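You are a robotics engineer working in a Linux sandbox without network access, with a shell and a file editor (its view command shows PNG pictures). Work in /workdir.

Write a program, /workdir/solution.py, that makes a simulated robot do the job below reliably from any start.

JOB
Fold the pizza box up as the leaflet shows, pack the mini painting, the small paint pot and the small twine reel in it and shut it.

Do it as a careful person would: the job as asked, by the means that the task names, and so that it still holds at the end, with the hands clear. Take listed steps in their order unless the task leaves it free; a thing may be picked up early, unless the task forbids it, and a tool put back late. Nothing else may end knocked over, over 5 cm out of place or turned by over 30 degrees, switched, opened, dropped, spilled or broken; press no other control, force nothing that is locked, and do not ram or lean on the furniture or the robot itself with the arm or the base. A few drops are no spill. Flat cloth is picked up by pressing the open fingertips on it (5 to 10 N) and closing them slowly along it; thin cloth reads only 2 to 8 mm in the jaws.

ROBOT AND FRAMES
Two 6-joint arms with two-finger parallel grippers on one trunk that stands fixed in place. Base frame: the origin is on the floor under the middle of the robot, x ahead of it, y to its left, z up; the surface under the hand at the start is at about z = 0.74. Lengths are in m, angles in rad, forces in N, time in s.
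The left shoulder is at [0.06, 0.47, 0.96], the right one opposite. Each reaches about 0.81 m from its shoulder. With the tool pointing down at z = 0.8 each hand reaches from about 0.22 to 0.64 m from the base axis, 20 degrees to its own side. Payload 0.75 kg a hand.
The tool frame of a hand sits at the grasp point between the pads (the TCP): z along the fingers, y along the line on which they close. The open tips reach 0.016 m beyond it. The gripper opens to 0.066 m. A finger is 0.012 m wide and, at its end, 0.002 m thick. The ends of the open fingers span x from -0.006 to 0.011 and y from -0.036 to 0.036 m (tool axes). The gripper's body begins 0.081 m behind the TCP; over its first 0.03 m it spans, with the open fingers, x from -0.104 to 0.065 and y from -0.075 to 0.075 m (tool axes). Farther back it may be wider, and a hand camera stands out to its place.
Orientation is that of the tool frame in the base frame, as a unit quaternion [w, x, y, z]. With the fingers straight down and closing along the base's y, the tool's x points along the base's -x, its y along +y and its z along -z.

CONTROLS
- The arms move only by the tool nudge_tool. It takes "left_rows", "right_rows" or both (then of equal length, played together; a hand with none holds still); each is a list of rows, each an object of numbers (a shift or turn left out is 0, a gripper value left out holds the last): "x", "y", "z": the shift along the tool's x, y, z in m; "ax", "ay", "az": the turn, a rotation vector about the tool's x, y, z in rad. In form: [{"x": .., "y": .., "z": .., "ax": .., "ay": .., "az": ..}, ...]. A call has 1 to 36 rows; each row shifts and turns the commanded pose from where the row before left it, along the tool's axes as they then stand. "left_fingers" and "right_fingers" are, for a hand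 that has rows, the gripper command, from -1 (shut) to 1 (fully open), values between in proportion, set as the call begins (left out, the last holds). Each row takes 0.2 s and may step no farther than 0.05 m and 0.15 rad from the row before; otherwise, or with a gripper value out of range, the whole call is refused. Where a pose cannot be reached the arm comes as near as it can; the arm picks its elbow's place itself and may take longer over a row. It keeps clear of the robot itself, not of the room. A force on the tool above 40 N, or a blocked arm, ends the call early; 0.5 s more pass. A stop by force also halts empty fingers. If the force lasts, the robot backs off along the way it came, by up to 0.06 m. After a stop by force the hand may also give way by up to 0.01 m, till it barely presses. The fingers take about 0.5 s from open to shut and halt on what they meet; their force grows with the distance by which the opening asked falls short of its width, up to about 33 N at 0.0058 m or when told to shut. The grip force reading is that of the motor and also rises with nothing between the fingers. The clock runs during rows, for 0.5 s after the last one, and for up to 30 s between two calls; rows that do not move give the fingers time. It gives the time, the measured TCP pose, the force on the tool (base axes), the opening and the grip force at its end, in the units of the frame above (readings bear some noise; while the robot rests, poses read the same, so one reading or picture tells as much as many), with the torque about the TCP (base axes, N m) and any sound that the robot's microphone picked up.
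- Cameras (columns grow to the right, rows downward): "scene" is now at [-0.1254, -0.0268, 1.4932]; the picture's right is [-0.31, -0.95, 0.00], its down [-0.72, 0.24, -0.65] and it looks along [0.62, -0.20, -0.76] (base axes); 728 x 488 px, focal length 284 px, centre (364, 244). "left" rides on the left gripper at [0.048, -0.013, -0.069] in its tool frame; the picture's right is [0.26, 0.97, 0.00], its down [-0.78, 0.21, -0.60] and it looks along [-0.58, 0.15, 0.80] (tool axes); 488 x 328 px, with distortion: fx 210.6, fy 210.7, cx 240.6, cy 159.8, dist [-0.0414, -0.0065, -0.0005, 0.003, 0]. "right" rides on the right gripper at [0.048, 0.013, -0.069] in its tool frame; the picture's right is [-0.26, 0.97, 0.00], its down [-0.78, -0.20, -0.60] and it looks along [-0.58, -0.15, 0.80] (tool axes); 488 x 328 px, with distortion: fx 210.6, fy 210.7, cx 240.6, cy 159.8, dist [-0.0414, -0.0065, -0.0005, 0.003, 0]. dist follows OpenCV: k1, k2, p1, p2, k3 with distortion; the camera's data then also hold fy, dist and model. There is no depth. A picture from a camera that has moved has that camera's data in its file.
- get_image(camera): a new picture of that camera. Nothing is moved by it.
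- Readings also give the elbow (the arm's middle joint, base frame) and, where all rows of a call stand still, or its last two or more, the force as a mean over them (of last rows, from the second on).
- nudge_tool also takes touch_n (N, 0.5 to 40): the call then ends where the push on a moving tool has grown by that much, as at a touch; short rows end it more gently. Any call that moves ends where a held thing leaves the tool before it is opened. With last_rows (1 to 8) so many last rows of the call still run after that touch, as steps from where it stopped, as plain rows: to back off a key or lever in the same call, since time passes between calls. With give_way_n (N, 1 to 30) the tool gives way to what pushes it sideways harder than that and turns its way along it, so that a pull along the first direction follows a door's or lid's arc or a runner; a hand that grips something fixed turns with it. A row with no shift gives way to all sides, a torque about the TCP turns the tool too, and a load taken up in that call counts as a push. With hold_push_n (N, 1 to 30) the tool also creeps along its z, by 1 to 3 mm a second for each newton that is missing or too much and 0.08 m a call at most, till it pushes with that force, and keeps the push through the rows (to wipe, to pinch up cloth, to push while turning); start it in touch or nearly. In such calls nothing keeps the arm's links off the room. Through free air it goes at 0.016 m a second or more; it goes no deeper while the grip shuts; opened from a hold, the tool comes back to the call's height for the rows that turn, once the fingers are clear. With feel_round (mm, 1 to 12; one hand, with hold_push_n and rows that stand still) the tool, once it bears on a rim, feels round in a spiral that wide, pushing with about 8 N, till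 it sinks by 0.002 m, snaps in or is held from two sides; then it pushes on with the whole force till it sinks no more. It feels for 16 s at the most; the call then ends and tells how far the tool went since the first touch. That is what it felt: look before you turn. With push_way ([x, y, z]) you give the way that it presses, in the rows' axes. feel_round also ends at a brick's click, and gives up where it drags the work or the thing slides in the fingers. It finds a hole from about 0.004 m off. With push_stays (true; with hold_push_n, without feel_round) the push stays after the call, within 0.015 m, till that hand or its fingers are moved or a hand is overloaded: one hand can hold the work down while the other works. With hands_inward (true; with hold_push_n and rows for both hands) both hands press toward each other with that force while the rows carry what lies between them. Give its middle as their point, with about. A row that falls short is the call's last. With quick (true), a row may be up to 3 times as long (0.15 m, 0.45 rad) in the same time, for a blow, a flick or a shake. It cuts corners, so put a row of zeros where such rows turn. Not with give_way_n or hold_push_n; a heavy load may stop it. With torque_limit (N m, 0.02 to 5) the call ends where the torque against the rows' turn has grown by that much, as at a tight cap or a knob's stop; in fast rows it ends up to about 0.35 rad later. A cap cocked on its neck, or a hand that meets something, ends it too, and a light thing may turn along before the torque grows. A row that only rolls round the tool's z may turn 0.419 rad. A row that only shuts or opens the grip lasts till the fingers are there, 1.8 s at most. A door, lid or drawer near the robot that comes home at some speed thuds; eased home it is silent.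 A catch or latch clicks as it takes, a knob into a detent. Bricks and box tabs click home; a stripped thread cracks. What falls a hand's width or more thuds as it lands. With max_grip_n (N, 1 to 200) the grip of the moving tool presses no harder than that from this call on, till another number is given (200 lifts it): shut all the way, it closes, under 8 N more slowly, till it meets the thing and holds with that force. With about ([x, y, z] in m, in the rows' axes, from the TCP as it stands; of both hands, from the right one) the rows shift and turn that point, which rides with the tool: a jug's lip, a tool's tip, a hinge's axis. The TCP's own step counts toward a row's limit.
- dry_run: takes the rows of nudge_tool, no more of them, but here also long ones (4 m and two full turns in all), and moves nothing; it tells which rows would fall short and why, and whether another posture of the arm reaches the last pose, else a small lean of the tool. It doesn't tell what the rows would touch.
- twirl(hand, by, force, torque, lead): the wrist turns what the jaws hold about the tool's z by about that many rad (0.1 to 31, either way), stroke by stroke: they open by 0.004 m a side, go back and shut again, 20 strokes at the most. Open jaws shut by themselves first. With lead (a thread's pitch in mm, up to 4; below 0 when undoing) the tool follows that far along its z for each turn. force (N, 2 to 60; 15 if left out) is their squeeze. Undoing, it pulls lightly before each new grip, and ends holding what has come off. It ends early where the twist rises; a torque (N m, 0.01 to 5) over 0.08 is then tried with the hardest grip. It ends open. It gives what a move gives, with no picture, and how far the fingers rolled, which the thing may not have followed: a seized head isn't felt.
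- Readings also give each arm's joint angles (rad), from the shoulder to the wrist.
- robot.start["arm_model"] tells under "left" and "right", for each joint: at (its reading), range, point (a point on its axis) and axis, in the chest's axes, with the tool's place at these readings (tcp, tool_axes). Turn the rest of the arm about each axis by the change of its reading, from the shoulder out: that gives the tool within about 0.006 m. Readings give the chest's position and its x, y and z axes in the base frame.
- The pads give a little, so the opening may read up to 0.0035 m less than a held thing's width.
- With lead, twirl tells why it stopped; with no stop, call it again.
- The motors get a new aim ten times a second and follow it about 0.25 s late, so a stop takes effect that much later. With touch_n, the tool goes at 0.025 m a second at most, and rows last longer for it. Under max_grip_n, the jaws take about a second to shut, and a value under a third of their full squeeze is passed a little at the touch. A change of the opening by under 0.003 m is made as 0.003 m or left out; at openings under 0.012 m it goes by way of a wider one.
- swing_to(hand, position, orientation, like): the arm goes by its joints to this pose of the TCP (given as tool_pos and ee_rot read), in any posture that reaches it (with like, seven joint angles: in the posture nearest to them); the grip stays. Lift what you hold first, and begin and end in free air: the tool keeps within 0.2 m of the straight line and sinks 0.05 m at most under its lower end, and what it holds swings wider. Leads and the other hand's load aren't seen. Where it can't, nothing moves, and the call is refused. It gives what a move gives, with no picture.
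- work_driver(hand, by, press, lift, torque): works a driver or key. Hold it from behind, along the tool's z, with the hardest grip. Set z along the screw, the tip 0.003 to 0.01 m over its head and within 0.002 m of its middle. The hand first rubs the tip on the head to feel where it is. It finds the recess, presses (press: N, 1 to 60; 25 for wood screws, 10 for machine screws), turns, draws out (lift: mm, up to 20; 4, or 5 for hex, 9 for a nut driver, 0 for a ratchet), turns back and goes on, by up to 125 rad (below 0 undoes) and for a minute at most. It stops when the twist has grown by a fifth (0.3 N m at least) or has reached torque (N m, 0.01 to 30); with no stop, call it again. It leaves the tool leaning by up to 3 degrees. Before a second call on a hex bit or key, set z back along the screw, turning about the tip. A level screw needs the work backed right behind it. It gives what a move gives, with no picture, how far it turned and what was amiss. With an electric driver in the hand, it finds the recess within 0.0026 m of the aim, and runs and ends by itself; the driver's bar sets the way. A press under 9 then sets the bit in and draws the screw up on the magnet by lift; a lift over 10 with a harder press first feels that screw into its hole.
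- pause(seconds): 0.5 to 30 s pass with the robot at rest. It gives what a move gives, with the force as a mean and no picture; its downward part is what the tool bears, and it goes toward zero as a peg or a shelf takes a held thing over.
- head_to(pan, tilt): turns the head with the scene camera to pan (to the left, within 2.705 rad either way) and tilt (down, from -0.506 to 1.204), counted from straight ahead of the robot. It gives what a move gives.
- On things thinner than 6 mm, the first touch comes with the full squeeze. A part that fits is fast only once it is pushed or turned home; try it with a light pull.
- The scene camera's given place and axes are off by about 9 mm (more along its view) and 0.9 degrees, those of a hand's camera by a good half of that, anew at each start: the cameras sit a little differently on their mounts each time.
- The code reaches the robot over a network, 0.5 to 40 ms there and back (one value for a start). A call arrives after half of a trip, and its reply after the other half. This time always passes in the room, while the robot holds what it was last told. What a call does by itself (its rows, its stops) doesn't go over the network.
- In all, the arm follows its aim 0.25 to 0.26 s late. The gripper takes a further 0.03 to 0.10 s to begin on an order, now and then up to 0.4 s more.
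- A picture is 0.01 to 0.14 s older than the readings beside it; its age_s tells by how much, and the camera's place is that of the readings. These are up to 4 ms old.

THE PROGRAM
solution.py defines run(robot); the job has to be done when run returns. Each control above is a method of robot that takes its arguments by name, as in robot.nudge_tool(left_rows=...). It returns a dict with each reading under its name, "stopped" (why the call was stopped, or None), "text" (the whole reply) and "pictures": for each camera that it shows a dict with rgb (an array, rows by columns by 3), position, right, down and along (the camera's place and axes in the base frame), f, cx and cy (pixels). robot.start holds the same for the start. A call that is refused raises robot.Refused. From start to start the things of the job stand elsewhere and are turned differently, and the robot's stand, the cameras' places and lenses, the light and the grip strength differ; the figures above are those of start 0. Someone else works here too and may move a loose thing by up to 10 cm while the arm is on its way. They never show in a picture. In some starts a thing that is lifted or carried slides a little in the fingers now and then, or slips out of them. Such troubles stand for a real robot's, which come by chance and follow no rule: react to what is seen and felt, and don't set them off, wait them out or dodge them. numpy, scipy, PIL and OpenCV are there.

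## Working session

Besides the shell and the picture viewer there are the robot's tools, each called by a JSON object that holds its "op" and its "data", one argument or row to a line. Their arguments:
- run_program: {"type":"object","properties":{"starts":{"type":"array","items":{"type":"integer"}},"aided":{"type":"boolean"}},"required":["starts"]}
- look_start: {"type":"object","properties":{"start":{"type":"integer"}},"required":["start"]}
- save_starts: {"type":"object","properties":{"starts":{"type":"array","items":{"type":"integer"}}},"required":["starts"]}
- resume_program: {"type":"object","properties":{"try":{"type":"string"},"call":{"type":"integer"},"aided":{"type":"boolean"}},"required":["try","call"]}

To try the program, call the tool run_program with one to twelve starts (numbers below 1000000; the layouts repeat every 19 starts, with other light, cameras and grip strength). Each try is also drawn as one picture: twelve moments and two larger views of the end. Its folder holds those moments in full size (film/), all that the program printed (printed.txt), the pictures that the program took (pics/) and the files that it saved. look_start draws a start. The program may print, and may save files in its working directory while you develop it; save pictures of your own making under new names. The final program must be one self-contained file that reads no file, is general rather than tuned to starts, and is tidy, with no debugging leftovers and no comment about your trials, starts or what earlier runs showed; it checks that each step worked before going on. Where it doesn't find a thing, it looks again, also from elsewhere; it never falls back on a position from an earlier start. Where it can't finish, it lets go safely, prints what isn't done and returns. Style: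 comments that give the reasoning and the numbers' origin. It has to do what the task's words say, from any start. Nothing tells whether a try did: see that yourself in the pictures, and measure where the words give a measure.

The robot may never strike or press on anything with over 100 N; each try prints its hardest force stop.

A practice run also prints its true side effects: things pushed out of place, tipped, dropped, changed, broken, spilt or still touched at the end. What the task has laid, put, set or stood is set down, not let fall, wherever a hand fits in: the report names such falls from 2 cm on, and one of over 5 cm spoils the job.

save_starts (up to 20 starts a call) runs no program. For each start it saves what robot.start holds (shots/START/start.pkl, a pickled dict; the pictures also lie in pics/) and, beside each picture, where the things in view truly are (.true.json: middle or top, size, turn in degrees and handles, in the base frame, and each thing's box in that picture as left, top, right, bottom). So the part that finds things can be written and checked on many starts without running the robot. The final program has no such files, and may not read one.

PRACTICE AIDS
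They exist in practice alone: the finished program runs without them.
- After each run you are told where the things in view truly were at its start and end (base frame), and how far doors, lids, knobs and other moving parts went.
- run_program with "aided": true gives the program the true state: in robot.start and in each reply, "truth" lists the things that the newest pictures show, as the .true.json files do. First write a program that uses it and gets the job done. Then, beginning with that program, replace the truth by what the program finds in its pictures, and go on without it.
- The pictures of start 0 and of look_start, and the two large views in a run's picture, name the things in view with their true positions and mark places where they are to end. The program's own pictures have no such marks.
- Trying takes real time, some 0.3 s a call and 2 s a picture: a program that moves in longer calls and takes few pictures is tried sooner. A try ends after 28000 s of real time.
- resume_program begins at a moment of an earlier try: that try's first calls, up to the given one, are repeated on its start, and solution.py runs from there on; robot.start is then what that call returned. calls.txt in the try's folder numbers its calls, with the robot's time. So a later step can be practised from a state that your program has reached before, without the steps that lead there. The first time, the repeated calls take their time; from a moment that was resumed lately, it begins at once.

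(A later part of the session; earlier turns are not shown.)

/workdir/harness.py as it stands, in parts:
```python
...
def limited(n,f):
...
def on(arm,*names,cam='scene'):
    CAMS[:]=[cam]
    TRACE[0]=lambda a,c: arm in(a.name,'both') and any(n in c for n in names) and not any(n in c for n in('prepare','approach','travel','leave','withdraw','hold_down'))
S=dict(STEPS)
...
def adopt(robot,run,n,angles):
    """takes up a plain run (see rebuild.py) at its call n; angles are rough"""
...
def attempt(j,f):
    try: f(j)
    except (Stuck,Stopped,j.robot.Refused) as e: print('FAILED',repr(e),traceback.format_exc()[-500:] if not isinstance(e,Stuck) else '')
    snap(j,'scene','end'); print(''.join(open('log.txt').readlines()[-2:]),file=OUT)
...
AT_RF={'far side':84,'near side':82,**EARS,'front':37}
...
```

```bash
cd /workdir; cut -c1-180 runs/121_start192/log.txt; cat runs/122_start206/log.txt
```

```text
adopted {'far side': 85.5, 'near side': 75.8, 'far front ear': 90.8, 'near front ear': 90.8, 'far back ear': 93.2, 'near back ear': 92.2, 'front': 36.0, 'top': 1.3, 'inner': 1.4, '
[383] look -  | at [ 397. -115.   -4.] err [0. 0. 0.] play 0 share 0.93 0.2s
[384] adopted fS=86 nS=76 fFE=91 nFE=91 fBE=93 nBE=92 F=36 T=1 I=1 [ 395. -108.   -3.]
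[384] shift r clamp [91.6  0.  28. ] from [ 397. -115.   -4.] to [336. -16.   8.]
   resync l [0. 0. 0.]
   resync r [1. 1. 2.]
[390] look r  | at [ 396. -115.   -4.] err [-0.2 -0.   0. ] play 3 share 0.92 0.3s
[397] look -  | at [337. -18.   8.] err [ 1.2  0.8 -0.1] play 0 share 0.96 0.2s
[400] look r  | at [337. -18.   8.] err [ 1.2  1.  -0.1] play 2 share 0.93 0.3s
[404] look l  | at [337. -18.   8.] err [ 1.4  0.8 -0.2] play 2 share 0.91 0.3s
[405] prepared roll_front: 0 rooms [16.9] box 30.0 2.1s
  [409] roll_front:1719 l [  4. 226.  14.] [  0. 183.  49.] miss [ 0.  1. -1.] w56 F [-3.  3.  4.] g0 |  box [-2.  6.  1.] z0
  [411] roll_front:1720 l [  4. 117.  59.] [ 2. 65. 79.] miss [ 2.  2. -0.] w56 F [-3.  8.  3.] g0 | fS=80.5 fFE=122.5 nFE=106.9 F=94.1 T=32.5 I=13.1 box [-2.  6.  1.] z0
  [413] roll_front:1722 l [  3. 104.  47.] [ 2. 57. 63.] miss [3. 1. 4.] w50 F [-1.  6.  6.] g1 | nS=79.4 fFE=115.0 nFE=113.6 T=58.1 box [-2.  6.  1.] z0
  [415] roll_front:1722 l [  3. 101.  45.] [ 2. 58. 58.] miss [ 3. -3.  7.] w45 F [-1.  4. 12.] g2 | fS=82.8 nS=82.6 fFE=114.1 nFE=114.8 F=92.7 T=65.6 I=14.4 box [-2.  6.  1.] z0
  [417] roll_front:1722 l [  2. 102.  39.] [ 2. 61. 47.] miss [ 2. -1.  4.] w41 F [-0.  2.  9.] g2 | fS=91.4 nS=91.6 fFE=110.0 nFE=111.8 F=88.0 T=86.7 box [-2.  6.  1.] z0
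  [419] roll_front:1722 l [  2. 101.  42.] [ 2. 62. 47.] miss [ 2. -3. 10.] w39 F [-3.  8. 18.] g8 | fFE=108.9 nFE=110.8 I=15.5 box [-2.  6.  1.] z0
  [421] roll_front:1722 l [  2. 101.  44.] [ 2. 62. 46.] miss [ 2. -4. 18.] w38 F [-7. 18. 29.] g20 | T=83.0 I=20.7 box [-1.  6.  1.] z0
   [423] STOPPED stopped in row 2 (left hand): the force on the tool passed its limit at 42 N (the readings are from after the stop); the commanded pose is now the mea @ roll_front
  [423] roll_front:1722 l [  3. 102.  44.] [ 3. 61. 45.] miss [0. 0. 0.] w41 F [-1.  2.  2.] g8 | fFE=104.7 nFE=107.9 box [-1.  6.  1.] z0
  [425] let_go_of_front:1753 l [  0. 112.  43.] [ 1. 46. 43.] miss [ 1.  3. -2.] w66 F [-3. 10.  2.] g0 | fS=85.5 nS=81.4 fFE=91.0 nFE=91.1 F=74.9 T=46.6 I=6.1 box [-1.  6.  1.] z0
[430] look l nS=79 F=52 T=34(-13)!! I=16(+10)!! | at [337. -22.   8.] err [0.6 0.4 0.2] play 2 share 0.93 1.0s
   resync r [-0. -1. -3.]
[434] look r T=35(-11)!! I=17(+11)!! | at [337. -22.   8.] err [0.7 0.5 0.2] play 3 share 0.93 0.3s
   resync l [-1. -0. -0.]
[439] look l T=37(-9)!! I=14(+8)!! | at [337. -23.   8.] err [0.8 0.2 0.1] play 2 share 0.91 0.3s
[440] prepared roll_front: 0 rooms [18.2] box 43.3 0.7s
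  [444] roll_front:1719 l [  4. 177.  39.] [ -0. 137.  83.] miss [-0.  1. -1.] w60 F [-3.  4.  4.] g0 |  box [-1.  7.  1.] z0
  [446] roll_front:1720 l [  5. 111.  47.] [ 2. 78. 82.] miss [ 2.  1. -0.] w48 F [-3.  6.  3.] g0 | F=75.4 T=53.5 I=7.8 box [-1.  7.  1.] z0
  [448] roll_front:1722 l [  2. 107.  44.] [ 1. 58. 61.] miss [2. 2. 2.] w51 F [-2.  6.  5.] g0 | nS=83.9 nFE=97.4 F=84.0 T=72.5 I=13.9 box [-1.  7.  1.] z0
  [450] roll_front:1722 l [  2. 106.  39.] [ 1. 62. 51.] miss [2. 2. 1.] w45 F [-2.  6.  5.] g1 | fS=87.8 nS=88.1 fFE=88.7 nFE=95.4 F=80.9 T=83.9 I=17.6 box [-1.  7.  1.] z0
  [452] roll_front:1722 l [  1. 104.  37.] [ 1. 63. 44.] miss [1. 0. 1.] w42 F [-2.  4.  6.] g4 | fS=89.8 nS=91.1 nFE=94.7 F=81.9 T=89.3 I=21.5 box [-1.  7.  1.] z0
  [454] roll_front:1722 l [  1. 103.  35.] [ 1. 67. 38.] miss [1. 0. 2.] w36 F [-2.  6. 10.] g1 | nS=91.9 nFE=93.9 F=83.8 T=82.7 I=39.6 box [-1.  7.  1.] z0
  [456] roll_front:1722 l [ -1. 103.  25.] [-0. 70. 25.] miss [-0.  1. -2.] w33 F [-1.  5.  4.] g2 | nS=89.3 nFE=89.5 F=88.0 T=92.6 I=49.5 box [-1.  7.  1.] z0
  [458] roll_front:1722 l [ -1. 100.  17.] [-1. 72. 17.] miss [-1.  0. -2.] w28 F [-0. -2.  6.] g1 | nS=90.0 T=97.3 I=54.5 box [-1.  7.  1.] z0
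  [460] roll_front:1722 l [ -2. 100.  11.] [-2. 71. 11.] miss [-2. -0. -1.] w28 F [-4.  6.  5.] g2 | I=57.4 box [-1.  7.  1.] z0
   [462] STOPPED stopped in row 2 (left hand): the held thing left the tool; the commanded pose is now the measured one @ roll_front:1725
  [464] roll_front:1725 l [-1. 99.  4.] [-1. 73.  4.] miss [-1.  0. -1.] w27 F [ 2. -8. -2.] g4 | I=61.2 box [-1.  7.  1.] z0
  [466] roll_front:1725 l [-1. 99.  4.] [-1. 78.  4.] miss [-1. -1. -1.] w21 F [ 2. -8. -0.] g10 | nS=89.3 T=83.5 I=81.6 box [-1.  7.  1.] z0
  [468] roll_front:1725 l [-1. 99.  4.] [-1. 91.  4.] miss [-1.  0. -2.] w8 F [ 3. -8. -0.] g27 | fS=88.4 nS=88.4 F=89.9 T=71.5 I=108.7 box [-1.  7.  1.] z0
  [470] click_home:1740 l [ -1. 102.  22.] [-1. 86. 22.] miss [-1.  1. -2.] w16 F [ 1. -1. -5.] g0 | T=69.8 box [-1.  7.  1.] z0
  [472] click_home:1741 l [-1. 99. 22.] [-1. 90. 22.] miss [-1.  1. -2.] w9 F [ 1. -3. -0.] g18 | T=71.6 box [-1.  7.  1.] z1
  [474] click_home:1742 l [-1. 99. 22.] [-1. 90. 22.] miss [-1.  1. -2.] w9 F [ 1. -2. -1.] g18 |  box [-1.  7.  1.] z1
   [476] heard: click, click @ roll_front:1729 click_home:1744
  [476] click_home:1744 l [ -0. 100.  10.] [-0. 91. 10.] miss [-0.  1. -2.] w9 F [-1. -1. 22.] g18 | T=81.9 I=98.6 box [-1.  7.  1.] z0
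  [478] click_home:1744 l [-1. 99.  6.] [-1. 91.  6.] miss [-1.  1. -6.] w9 F [  3. -10.  20.] g18 |  box [-1.  7.  1.] z0
  [480] click_home:1744 l [-1. 99.  6.] [-1. 91.  6.] miss [-1.  1. -6.] w9 F [-0.  0.  1.] g18 |  box [-1.  7.  1.] z0
[484] end fS=89 nS=89 fFE=90 nFE=90 fBE=93 nBE=92 F=90 T=82 I=98 [335. -16.   9.]
[1] left nS=89 fBE=89 nBE=89 F=90 T=82 I=97 B=86 L=84 fW=87 nW=88 P=66 [343. -40.  -7.]
[2] right nS=89 fBE=89 nBE=89 F=90 T=82 I=97 B=86 L=84 fW=87 nW=88 P=66 [343. -40.  -7.]
[3] scene fS=89 nS=89 fBE=89 nBE=89 F=90 T=82 I=97 B=86 L=84 fW=87 nW=88 P=66 [343. -40.  -7.]
[3]  tips [-19.9  91.8  72.5] [20.  92.1 74.6] w 40.0 F [-1.8  8.9 -1. ] grip 0.1
[3]  tips [ -4.9 -47.   63.2] [ -5.6 -98.4  31.4] w 60.5 F [-1.4 -6.9  5.3] grip 2.4
```

{"op": "resume_program", "data": {
  "try": "117_start206",
  "call": 799,
  "aided": true
}}

```text
start 206: the program ran to its end; ended at 1176 s after 3 calls; force stops 0; side effects: kit box lid is still touched; picture: runs/123_start206/film.png
truly, at the start (base frame, m): pizza box middle [0.347, -0.064, 0.741], turned -171.0 degrees; mini painting middle [0.573, 0.232, 0.752], turned -118.0 degrees; pizza box inside top [0.348, -0.066, 0.743], turned -171.0 degrees; small paint pot middle [0.494, 0.275, 0.754], turned -118.0 degrees; small twine reel middle [0.426, 0.312, 0.754], turned -118.0 degrees; pizza box front wall middle [0.329, 0.056, 0.741], turned to -0.0 degrees (shut 90.0, open 0.0); pizza box left side middle [0.462, -0.047, 0.741], turned to 0.0 degrees (shut 90.0, open 0.0); pizza box wall top middle [0.325, 0.083, 0.741], turned to -0.0 degrees (shut 90.0, open 0.0); pizza box right side middle [0.233, -0.081, 0.741], turned to 0.0 degrees (shut 90.0, open 0.0); pizza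 box left front ear middle [0.443, 0.074, 0.741], turned to -0.0 degrees (shut 90.0, open 0.0); pizza box back wall middle [0.365, -0.183, 0.741], turned to -0.0 degrees (shut 90.0, open 0.0); pizza box inner wall middle [0.321, 0.109, 0.741], turned to 0.0 degrees (shut 90.0, open 0.0); pizza box right front ear middle [0.215, 0.04, 0.741], turned to -0.0 degrees (shut 90.0, open 0.0); pizza box left back ear middle [0.479, -0.166, 0.741], turned to 0.0 degrees (shut 90.0, open 0.0); pizza box right back ear middle [0.251, -0.2, 0.741], turned to 0.0 degrees (shut 90.0, open 0.0); kit tray middle [0.503, 0.27, 0.745], turned -118.0 degrees
truly, at the end (base frame, m): pizza box back wall middle [0.329, -0.131, 0.766], turned to 90.6 degrees (shut 90.0, open 0.0); pizza box lid flap middle [0.353, 0.057, 0.827], turned to 59.8 degrees (shut 90.0, open 0.0); pizza box lid middle [0.34, -0.044, 0.815], turned to 73.1 degrees (shut 90.0, open 0.0); pizza box inner wall middle [0.352, 0.053, 0.767], turned to 97.4 degrees (shut 90.0, open 0.0); pizza box right lid wing middle [0.254, -0.024, 0.798], turned to 88.5 degrees (shut 90.0, open 0.0); pizza box right side middle [0.25, -0.024, 0.766], turned to 89.0 degrees (shut 90.0, open 0.0); kit tray middle [0.503, 0.27, 0.745], turned -118.0 degrees; box leaflet middle [0.668, -0.119, 0.873], turned -91.0 degrees; yellow t-shirt middle [0.515, 0.505, 0.762], its own corners (two of the hem, then the upper outer ends) [[0.566, 0.528, 0.743], [0.511, 0.499, 0.742], [0.483, 0.567, 0.741], [0.559, 0.39, 0.741]], the middle of its top edge [0.47, 0.47, 0.742], 22% lying open
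truly, parts that move: pizza box front wall turns from 90 (shut) to 0 (open) degrees: -0 at the start, -0 to 89.5 on the way, 89.5 at the end; pizza box left side turns from 90 (shut) to 0 (open) degrees: 0 at the start, 0 to 88.8 on the way, 88.8 at the end; pizza box wall top turns from 90 (shut) to 0 (open) degrees: -0 at the start, -0 to 81.7 on the way, 81.6 at the end; pizza box right side turns from 90 (shut) to 0 (open) degrees: 0 at the start, 0 to 89 on the way, 89 at the end; pizza box left front ear turns from 90 (shut) to 0 (open) degrees: -0 at the start, -0 to -0 on the way, -0 at the end; pizza box back wall turns from 90 (shut) to 0 (open) degrees: -0 at the start, -0 to 90.6 on the way, 90.6 at the end; pizza box inner wall turns from 90 (shut) to 0 (open) degrees: 0 at the start, 0 to 97.4 on the way, 97.4 at the end; pizza box right front ear turns from 90 (shut) to 0 (open) degrees: -0 at the start, -0 to -0 on the way, -0 at the end
```

```bash
cd /workdir; tail -2 runs/123_start206/log.txt; awk '$1>396 && $1<480' runs/117_start192/calls.txt | awk '{printf "%s:%.1f%s ", $1,$2-p,($4=="get_image"?"G":($4=="swing_to"?"S":"")); p=$2}'; echo; awk '$2>816 && $2<925' runs/117_start193/calls.txt | awk '{printf "%s:%.1f%s ", $1,$2-p,($4=="get_image"?"G":($4=="swing_to"?"S":"")); p=$2}'
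cat > solution.py <<'E'
import sys; sys.path.insert(0,'/workdir')
from harness import *
def run(robot):
    j=adopt(robot,'117_start192',421,AT_RF); on('left','roll_front','click_home',cam='hand'); attempt(j,limited(2,S['roll']))
E
```

```text
[3]  tips [-19.6 139.4  71.4] [ 20.3 139.1  73.7] w 40.0 F [-5.3  5.7  0.9] grip 0.1
[3]  tips [ -4.  -49.4  64. ] [  -4.5 -100.5   32.3] w 60.1 F [-2.  -4.5  4.1] grip 0.2
397:611.8G 398:1.3 399:1.8 400:1.1 401:0.9 402:1.2 403:4.5 404:1.0 405:0.9 406:0.9 407:1.0 408:1.4 409:1.5 410:1.4 411:1.0 412:0.9 413:1.0 414:1.7 415:1.0 416:0.7 417:0.8 418:2.0 419:2.1 420:0.0G 421:0.1G 422:2.2S 423:0.9 424:0.0G 425:0.1G 426:1.3 427:0.8S 428:4.6 429:0.0G 430:0.0G 431:1.3 432:1.8 433:1.1 434:0.9 435:1.2 436:2.1 437:0.9 438:1.0 439:1.4 440:1.0 441:1.0 442:1.3 443:1.3 444:2.1 445:0.1G 446:0.0G 447:2.0S 448:1.0 449:0.0G 450:0.1G 451:1.3 452:0.7S 453:5.4 454:0.0G 455:0.1G 456:1.3 457:1.7 458:1.1 459:1.0 460:1.1 461:2.4 462:1.3 463:0.9 464:1.0 465:0.9 466:0.9 467:1.5 468:1.2 469:0.9 470:0.7 471:1.4 472:1.5 473:1.6 474:1.1 475:1.8 476:1.2 477:1.4 478:1.4 479:1.7 
555:816.3 556:0.0G 557:0.1G 558:5.8 559:0.0G 560:0.1G 561:1.2 562:1.7 563:1.0 564:2.7 565:1.3 566:1.6 567:0.0G 568:4.6 569:0.0G 570:0.0G 571:1.2 572:2.2 573:1.1 574:0.9 575:1.1 576:0.9 577:1.0 578:1.3 579:1.3 580:1.8 581:1.3 582:1.0 583:0.9 584:0.9 585:0.9 586:2.2 587:0.0G 588:0.0G 589:1.7 590:2.2 591:1.1 592:1.1 593:2.5 594:1.9 595:1.9 596:1.4 597:0.7 598:1.3 599:1.4 600:1.4 601:2.1 602:0.0G 603:0.0G 604:2.7S 605:4.5 606:0.0G 607:0.0G 608:1.3 609:1.7 610:1.0 611:2.7 612:1.4 613:1.5 614:0.0G 615:4.8 616:0.1G 617:0.0G 618:1.2 619:2.2 620:1.1 621:0.7 622:1.2 623:1.3 624:1.3 625:1.3 626:1.3 627:1.7 628:0.7 629:0.7 630:1.0 631:1.0 632:1.0 633:0.9 634:1.0 635:0.9 636:0.9 637:1.9 638:0.1G 639:0.0G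 
```

{"op": "resume_program", "data": {
  "try": "117_start192",
  "call": 421,
  "aided": true
}}

```text
start 192: the program ran to its end; ended at 716 s after 90 calls; force stops 2, the hardest at 42 N; side effects: none; picture: runs/124_start192/film.png
truly, at the start (base frame, m): pizza box middle [0.33, -0.053, 0.741], turned 157.0 degrees; mini painting middle [0.394, 0.238, 0.752], turned 107.0 degrees; pizza box inside top [0.33, -0.054, 0.743], turned 157.0 degrees; small paint pot middle [0.48, 0.264, 0.754], turned 107.0 degrees; small twine reel middle [0.555, 0.286, 0.754], turned 107.0 degrees; pizza box right side middle [0.223, -0.008, 0.741], turned to 0.0 degrees (shut 90.0, open 0.0); pizza box front wall middle [0.376, 0.059, 0.741], turned to -0.0 degrees (shut 90.0, open 0.0); pizza box right front ear middle [0.27, 0.105, 0.741], turned to -0.0 degrees (shut 90.0, open 0.0); pizza box wall top middle [0.387, 0.084, 0.741], turned to -0.0 degrees (shut 90.0, open 0.0); pizza box back wall middle [0.284, -0.164, 0.741], turned to -0.0 degrees (shut 90.0, open 0.0); pizza box right back ear middle [0.178, -0.12, 0.741], turned to 0.0 degrees (shut 90.0, open 0.0); pizza box left side middle [0.437, -0.097, 0.741], turned to 0.0 degrees (shut 90.0, open 0.0); pizza box inner wall middle [0.397, 0.109, 0.741], turned to 0.0 degrees (shut 90.0, open 0.0); pizza box left front ear middle [0.484, 0.016, 0.741], turned to -0.0 degrees (shut 90.0, open 0.0); kit tray middle [0.471, 0.261, 0.745], turned 107.0 degrees; pizza box left back ear middle [0.391, -0.208, 0.741], turned to 0.0 degrees (shut 90.0, open 0.0)
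truly, at the end (base frame, m): pizza box middle [0.355, -0.103, 0.741], turned -179.0 degrees; mini painting middle [0.394, 0.238, 0.752], turned 107.0 degrees; pizza box inside top [0.355, -0.105, 0.743], turned -179.0 degrees; small paint pot middle [0.48, 0.264, 0.754], turned 107.0 degrees; small twine reel middle [0.555, 0.286, 0.754], turned 107.0 degrees; pizza box inner wall middle [0.353, 0.004, 0.797], turned to 72.7 degrees (shut 90.0, open 0.0); pizza box left back ear middle [0.424, -0.193, 0.768], turned to 93.0 degrees (shut 90.0, open 0.0); pizza box wall top middle [0.352, 0.024, 0.782], turned to 27.7 degrees (shut 90.0, open 0.0); pizza box right back ear middle [0.289, -0.197, 0.769], turned to 92.1 degrees (shut 90.0, open 0.0); pizza box back wall middle [0.358, -0.224, 0.742], turned to 0.1 degrees (shut 90.0, open 0.0); pizza box front wall middle [0.353, 0.009, 0.76], turned to 51.1 degrees (shut 90.0, open 0.0); pizza box left front ear middle [0.417, -0.008, 0.768], turned to 88.5 degrees (shut 90.0, open 0.0); pizza box right front ear middle [0.287, -0.011, 0.77], turned to 88.3 degrees (shut 90.0, open 0.0); pizza box left side middle [0.448, -0.101, 0.766], turned to 85.5 degrees (shut 90.0, open 0.0); pizza box right side middle [0.26, -0.105, 0.765], turned to 81.3 degrees (shut 90.0, open 0.0); pizza box lid middle [0.36, -0.339, 0.742], turned to -0.2 degrees (shut 90.0, open 0.0)
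truly, parts that move: pizza box right side turns from 90 (shut) to 0 (open) degrees: 0 at the start, 0 to 92.2 on the way, 81.3 at the end; pizza box front wall turns from 90 (shut) to 0 (open) degrees: -0 at the start, -0 to 92.1 on the way, 51.1 at the end; pizza box right front ear turns from 90 (shut) to 0 (open) degrees: -0 at the start, -0 to 125.5 on the way, 88.3 at the end; pizza box wall top turns from 90 (shut) to 0 (open) degrees: -0 at the start, -1.3 to 92.3 on the way, 27.7 at the end; pizza box back wall turns from 90 (shut) to 0 (open) degrees: -0 at the start, -0.2 to 0.4 on the way, 0.1 at the end; pizza box right back ear turns from 90 (shut) to 0 (open) degrees: 0 at the start, 0 to 92.2 on the way, 92.1 at the end; pizza box left side turns from 90 (shut) to 0 (open) degrees: 0 at the start, 0 to 89.8 on the way, 85.5 at the end; pizza box inner wall turns from 90 (shut) to 0 (open) degrees: 0 at the start, 0 to 124.3 on the way, 72.7 at the end
FAILED Stuck('enough') 
[511] end fS=86 nS=81 fFE=88 nFE=88 fBE=93 nBE=92 F=51 T=28 I=73 [ 355. -103.    1.]
```

```bash
cd /workdir; cut -c1-250 runs/124_start192/log.txt | head -1; cut -c1-180 runs/124_start192/log.txt | tail -n +2
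```

```text
adopted {'far side': 85.5, 'near side': 81.4, 'far front ear': 88.6, 'near front ear': 88.2, 'far back ear': 93.1, 'near back ear': 92.1, 'front': 50.8, 'top': 47.4, 'inner': 61.3, 'back': -0.0, 'lid': 0.0, 'far wing': 0.1, 'near wing': 0.1}
[425] look -  | at [ 357. -111.   -0.] err [0. 0. 0.] play 0 share 0.98 0.3s
[426] adopted fS=86 nS=81 fFE=89 nFE=88 fBE=93 nBE=92 F=51 T=47 I=61 [ 355. -105.    0.]
   resync r [0. 0. 0.]
[430] look r  | at [ 357. -111.   -0.] err [-0.1  0.2  0.1] play 2 share 0.96 0.3s
   resync l [ 0. -0.  2.]
[435] look l  | at [ 357. -111.   -0.] err [0.  0.1 0. ] play 1 share 0.95 0.3s
[436] prepared roll_front: 0 rooms [13.9] box 63.3 0.8s
  [440] roll_front:1719 l [  3. 147.  36.] [-0. 99. 72.] miss [-0.  1. -1.] w60 F [-4.  5.  3.] g0 |  box [-1.  7.  0.] z0
  [442] roll_front:1720 l [  3. 110.  39.] [ 2. 64. 51.] miss [2. 2. 2.] w48 F [-5. 10.  3.] g0 | nS=88.0 nFE=119.2 F=76.3 T=49.2 box [-1.  7.  0.] z0
  [444] roll_front:1722 l [  2. 105.  40.] [ 2. 64. 48.] miss [2. 2. 4.] w42 F [-4. 10. 11.] g3 | nS=92.1 nFE=124.8 F=81.9 T=48.0 I=62.4 box [-1.  7.  0.] z0
  [446] roll_front:1722 l [  2. 103.  43.] [ 2. 64. 47.] miss [ 2. -1. 11.] w40 F [-6. 10. 17.] g12 | F=85.2 T=27.9 I=82.3 box [-1.  7.  0.] z0
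  [448] roll_front:1722 l [  2. 100.  46.] [ 2. 63. 47.] miss [ 2. -4. 19.] w37 F [-11.  17.  23.] g17 | F=89.7 T=5.0 I=102.8 box [-1.  7.  0.] z0
  [450] roll_front:1722 l [ 2. 98. 46.] [ 2. 62. 47.] miss [ 2. -5. 27.] w36 F [-2.  2. 37.] g30 | F=91.2 T=-1.2 I=107.8 box [-1.  7.  0.] z0
   [452] STOPPED stopped in row 2 (left hand): the force on the tool passed its limit at 42 N (the readings are from after the stop); the commanded pose is now the mea @ roll_front
  [452] roll_front:1722 l [  3. 101.  45.] [ 4. 60. 46.] miss [0. 0. 0.] w40 F [-3.  5.  2.] g13 | nFE=123.6 F=89.0 T=15.1 I=93.8 box [-1.  7.  0.] z0
  [454] let_go_of_front:1753 l [  3. 113.  43.] [ 3. 47. 43.] miss [ 3.  4. -2.] w66 F [-7. 15.  2.] g1 | nS=81.4 nFE=91.5 F=74.1 T=21.7 I=61.8 box [-1.  7.  0.] z0
[459] look l F=49 T=36(+14)!! I=48(-14)!! | at [ 358. -111.   -0.] err [-0.2  0.3  0.1] play 5 share 0.94 1.1s
   resync r [-1. -1. -3.]
[463] look r T=35(+13)!! I=47(-15)!! | at [ 358. -111.   -0.] err [-0.2  0.4  0.1] play 1 share 0.95 0.3s
   resync l [-1.  0.  1.]
[468] look l T=35(+13)!! I=49(-13)!! | at [ 358. -111.   -1.] err [-0.   0.2 -0. ] play 1 share 0.92 0.3s
[469] prepared roll_front: 0 rooms [13.8] box 64.3 0.8s
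  [473] roll_front:1719 l [  3. 157.  36.] [ -1. 116.  80.] miss [-1.  1. -1.] w60 F [-5.  5.  4.] g0 |  box [-2.  6.  1.] z0
  [475] roll_front:1720 l [  3. 110.  40.] [ 1. 68. 63.] miss [ 1.  3. -1.] w48 F [-5.  8.  2.] g0 | F=75.3 T=31.1 I=64.8 box [-2.  6.  1.] z0
  [477] roll_front:1722 l [  2. 108.  33.] [ 1. 68. 40.] miss [ 2.  5. -3.] w41 F [-5.  8.  4.] g1 | fS=86.5 nS=86.7 nFE=89.0 F=82.9 T=41.0 I=84.0 box [-2.  6.  1.] z0
  [479] roll_front:1722 l [ -2. 106.  28.] [-2. 70. 31.] miss [-2.  3. -5.] w36 F [-4.  9.  3.] g1 | fS=87.8 nS=87.8 F=85.4 T=45.0 I=92.5 box [-2.  6.  1.] z0
  [481] roll_front:1722 l [ -4. 104.  21.] [-4. 72. 21.] miss [-3.  2. -6.] w32 F [-6. 10.  4.] g1 | F=87.1 T=54.4 I=95.2 box [-2.  7.  1.] z0
  [483] roll_front:1722 l [ -5. 102.  12.] [-4. 73. 12.] miss [-4.  2. -7.] w29 F [-1.  2.  3.] g1 | F=88.1 T=57.4 I=99.5 box [-2.  7.  1.] z0
  [485] roll_front:1722 l [ -2. 102.   4.] [-2. 74.  4.] miss [-2.  2. -8.] w29 F [-4.  8.  1.] g1 | I=100.3 box [-1.  6.  1.] z0
  [487] roll_front:1725 l [-2. 99.  3.] [-2. 71.  3.] miss [-2. -0. -1.] w28 F [-5.  8.  9.] g10 | T=52.6 I=99.3 box [-1.  6.  1.] z0
  [489] roll_front:1725 l [-2. 99.  3.] [-2. 76.  3.] miss [-2. -2. -2.] w23 F [ 11. -19. -10.] g29 | F=90.0 T=32.8 I=123.8 box [-1.  7.  1.] z0
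  [491] roll_front:1725 l [ -4. 100.   3.] [-4. 77.  3.] miss [-4. -5. -3.] w23 F [ 11. -21.  -8.] g28 |  box [-2.  8.  2.] z0
  [493] roll_front:1725 l [ -3. 100.   3.] [-3. 75.  3.] miss [-3. -0. -1.] w26 F [-7. 12. 15.] g20 | T=41.8 I=112.4 box [-2.  8.  2.] z0
  [495] roll_front:1725 l [ -3. 101.   3.] [-3. 77.  3.] miss [-3. -1. -2.] w24 F [  6. -12.  -9.] g28 | T=37.1 I=118.6 box [-2.  8.  2.] z0
  [497] roll_front:1725 l [ -5. 102.   3.] [-5. 78.  4.] miss [-5. -4. -3.] w23 F [ 2. -7. -7.] g32 | T=33.8 I=122.7 box [-3.  9.  2.] z1
  [499] roll_front:1725 l [ -5. 101.   3.] [-5. 78.  3.] miss [-4.  2. -1.] w23 F [-11.  20.  20.] g31 |  box [-3.  9.  2.] z0
  [501] roll_front:1725 l [ -4. 101.   3.] [-4. 78.  3.] miss [-4.  0. -2.] w23 F [  7. -15.  -8.] g30 |  box [-3.  9.  2.] z0
  [503] roll_front:1725 l [ -4. 102.   3.] [-4. 79.  3.] miss [-4. -4. -3.] w23 F [ 10. -21.  -6.] g29 |  box [-3.  9.  2.] z0
  [505] let_go_of_front:1753 l [  1. 113.  18.] [ 1. 47. 18.] miss [ 1.  4. -2.] w66 F [-8. 15.  0.] g0 | fS=85.5 nS=81.4 nFE=88.3 F=74.6 T=27.9 I=73.0 box [-2.  9.  2.] z0
[510] look l F=48(-3) T=45(+18)!! I=57(-15)!! | at [ 357. -109.    0.] err [ 0. -0. -0.] play 6 share 0.95 1.1s
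FAILED Stuck('enough') 
[511] end fS=86 nS=81 fFE=88 nFE=88 fBE=93 nBE=92 F=51 T=28 I=73 [ 355. -103.    1.]
```

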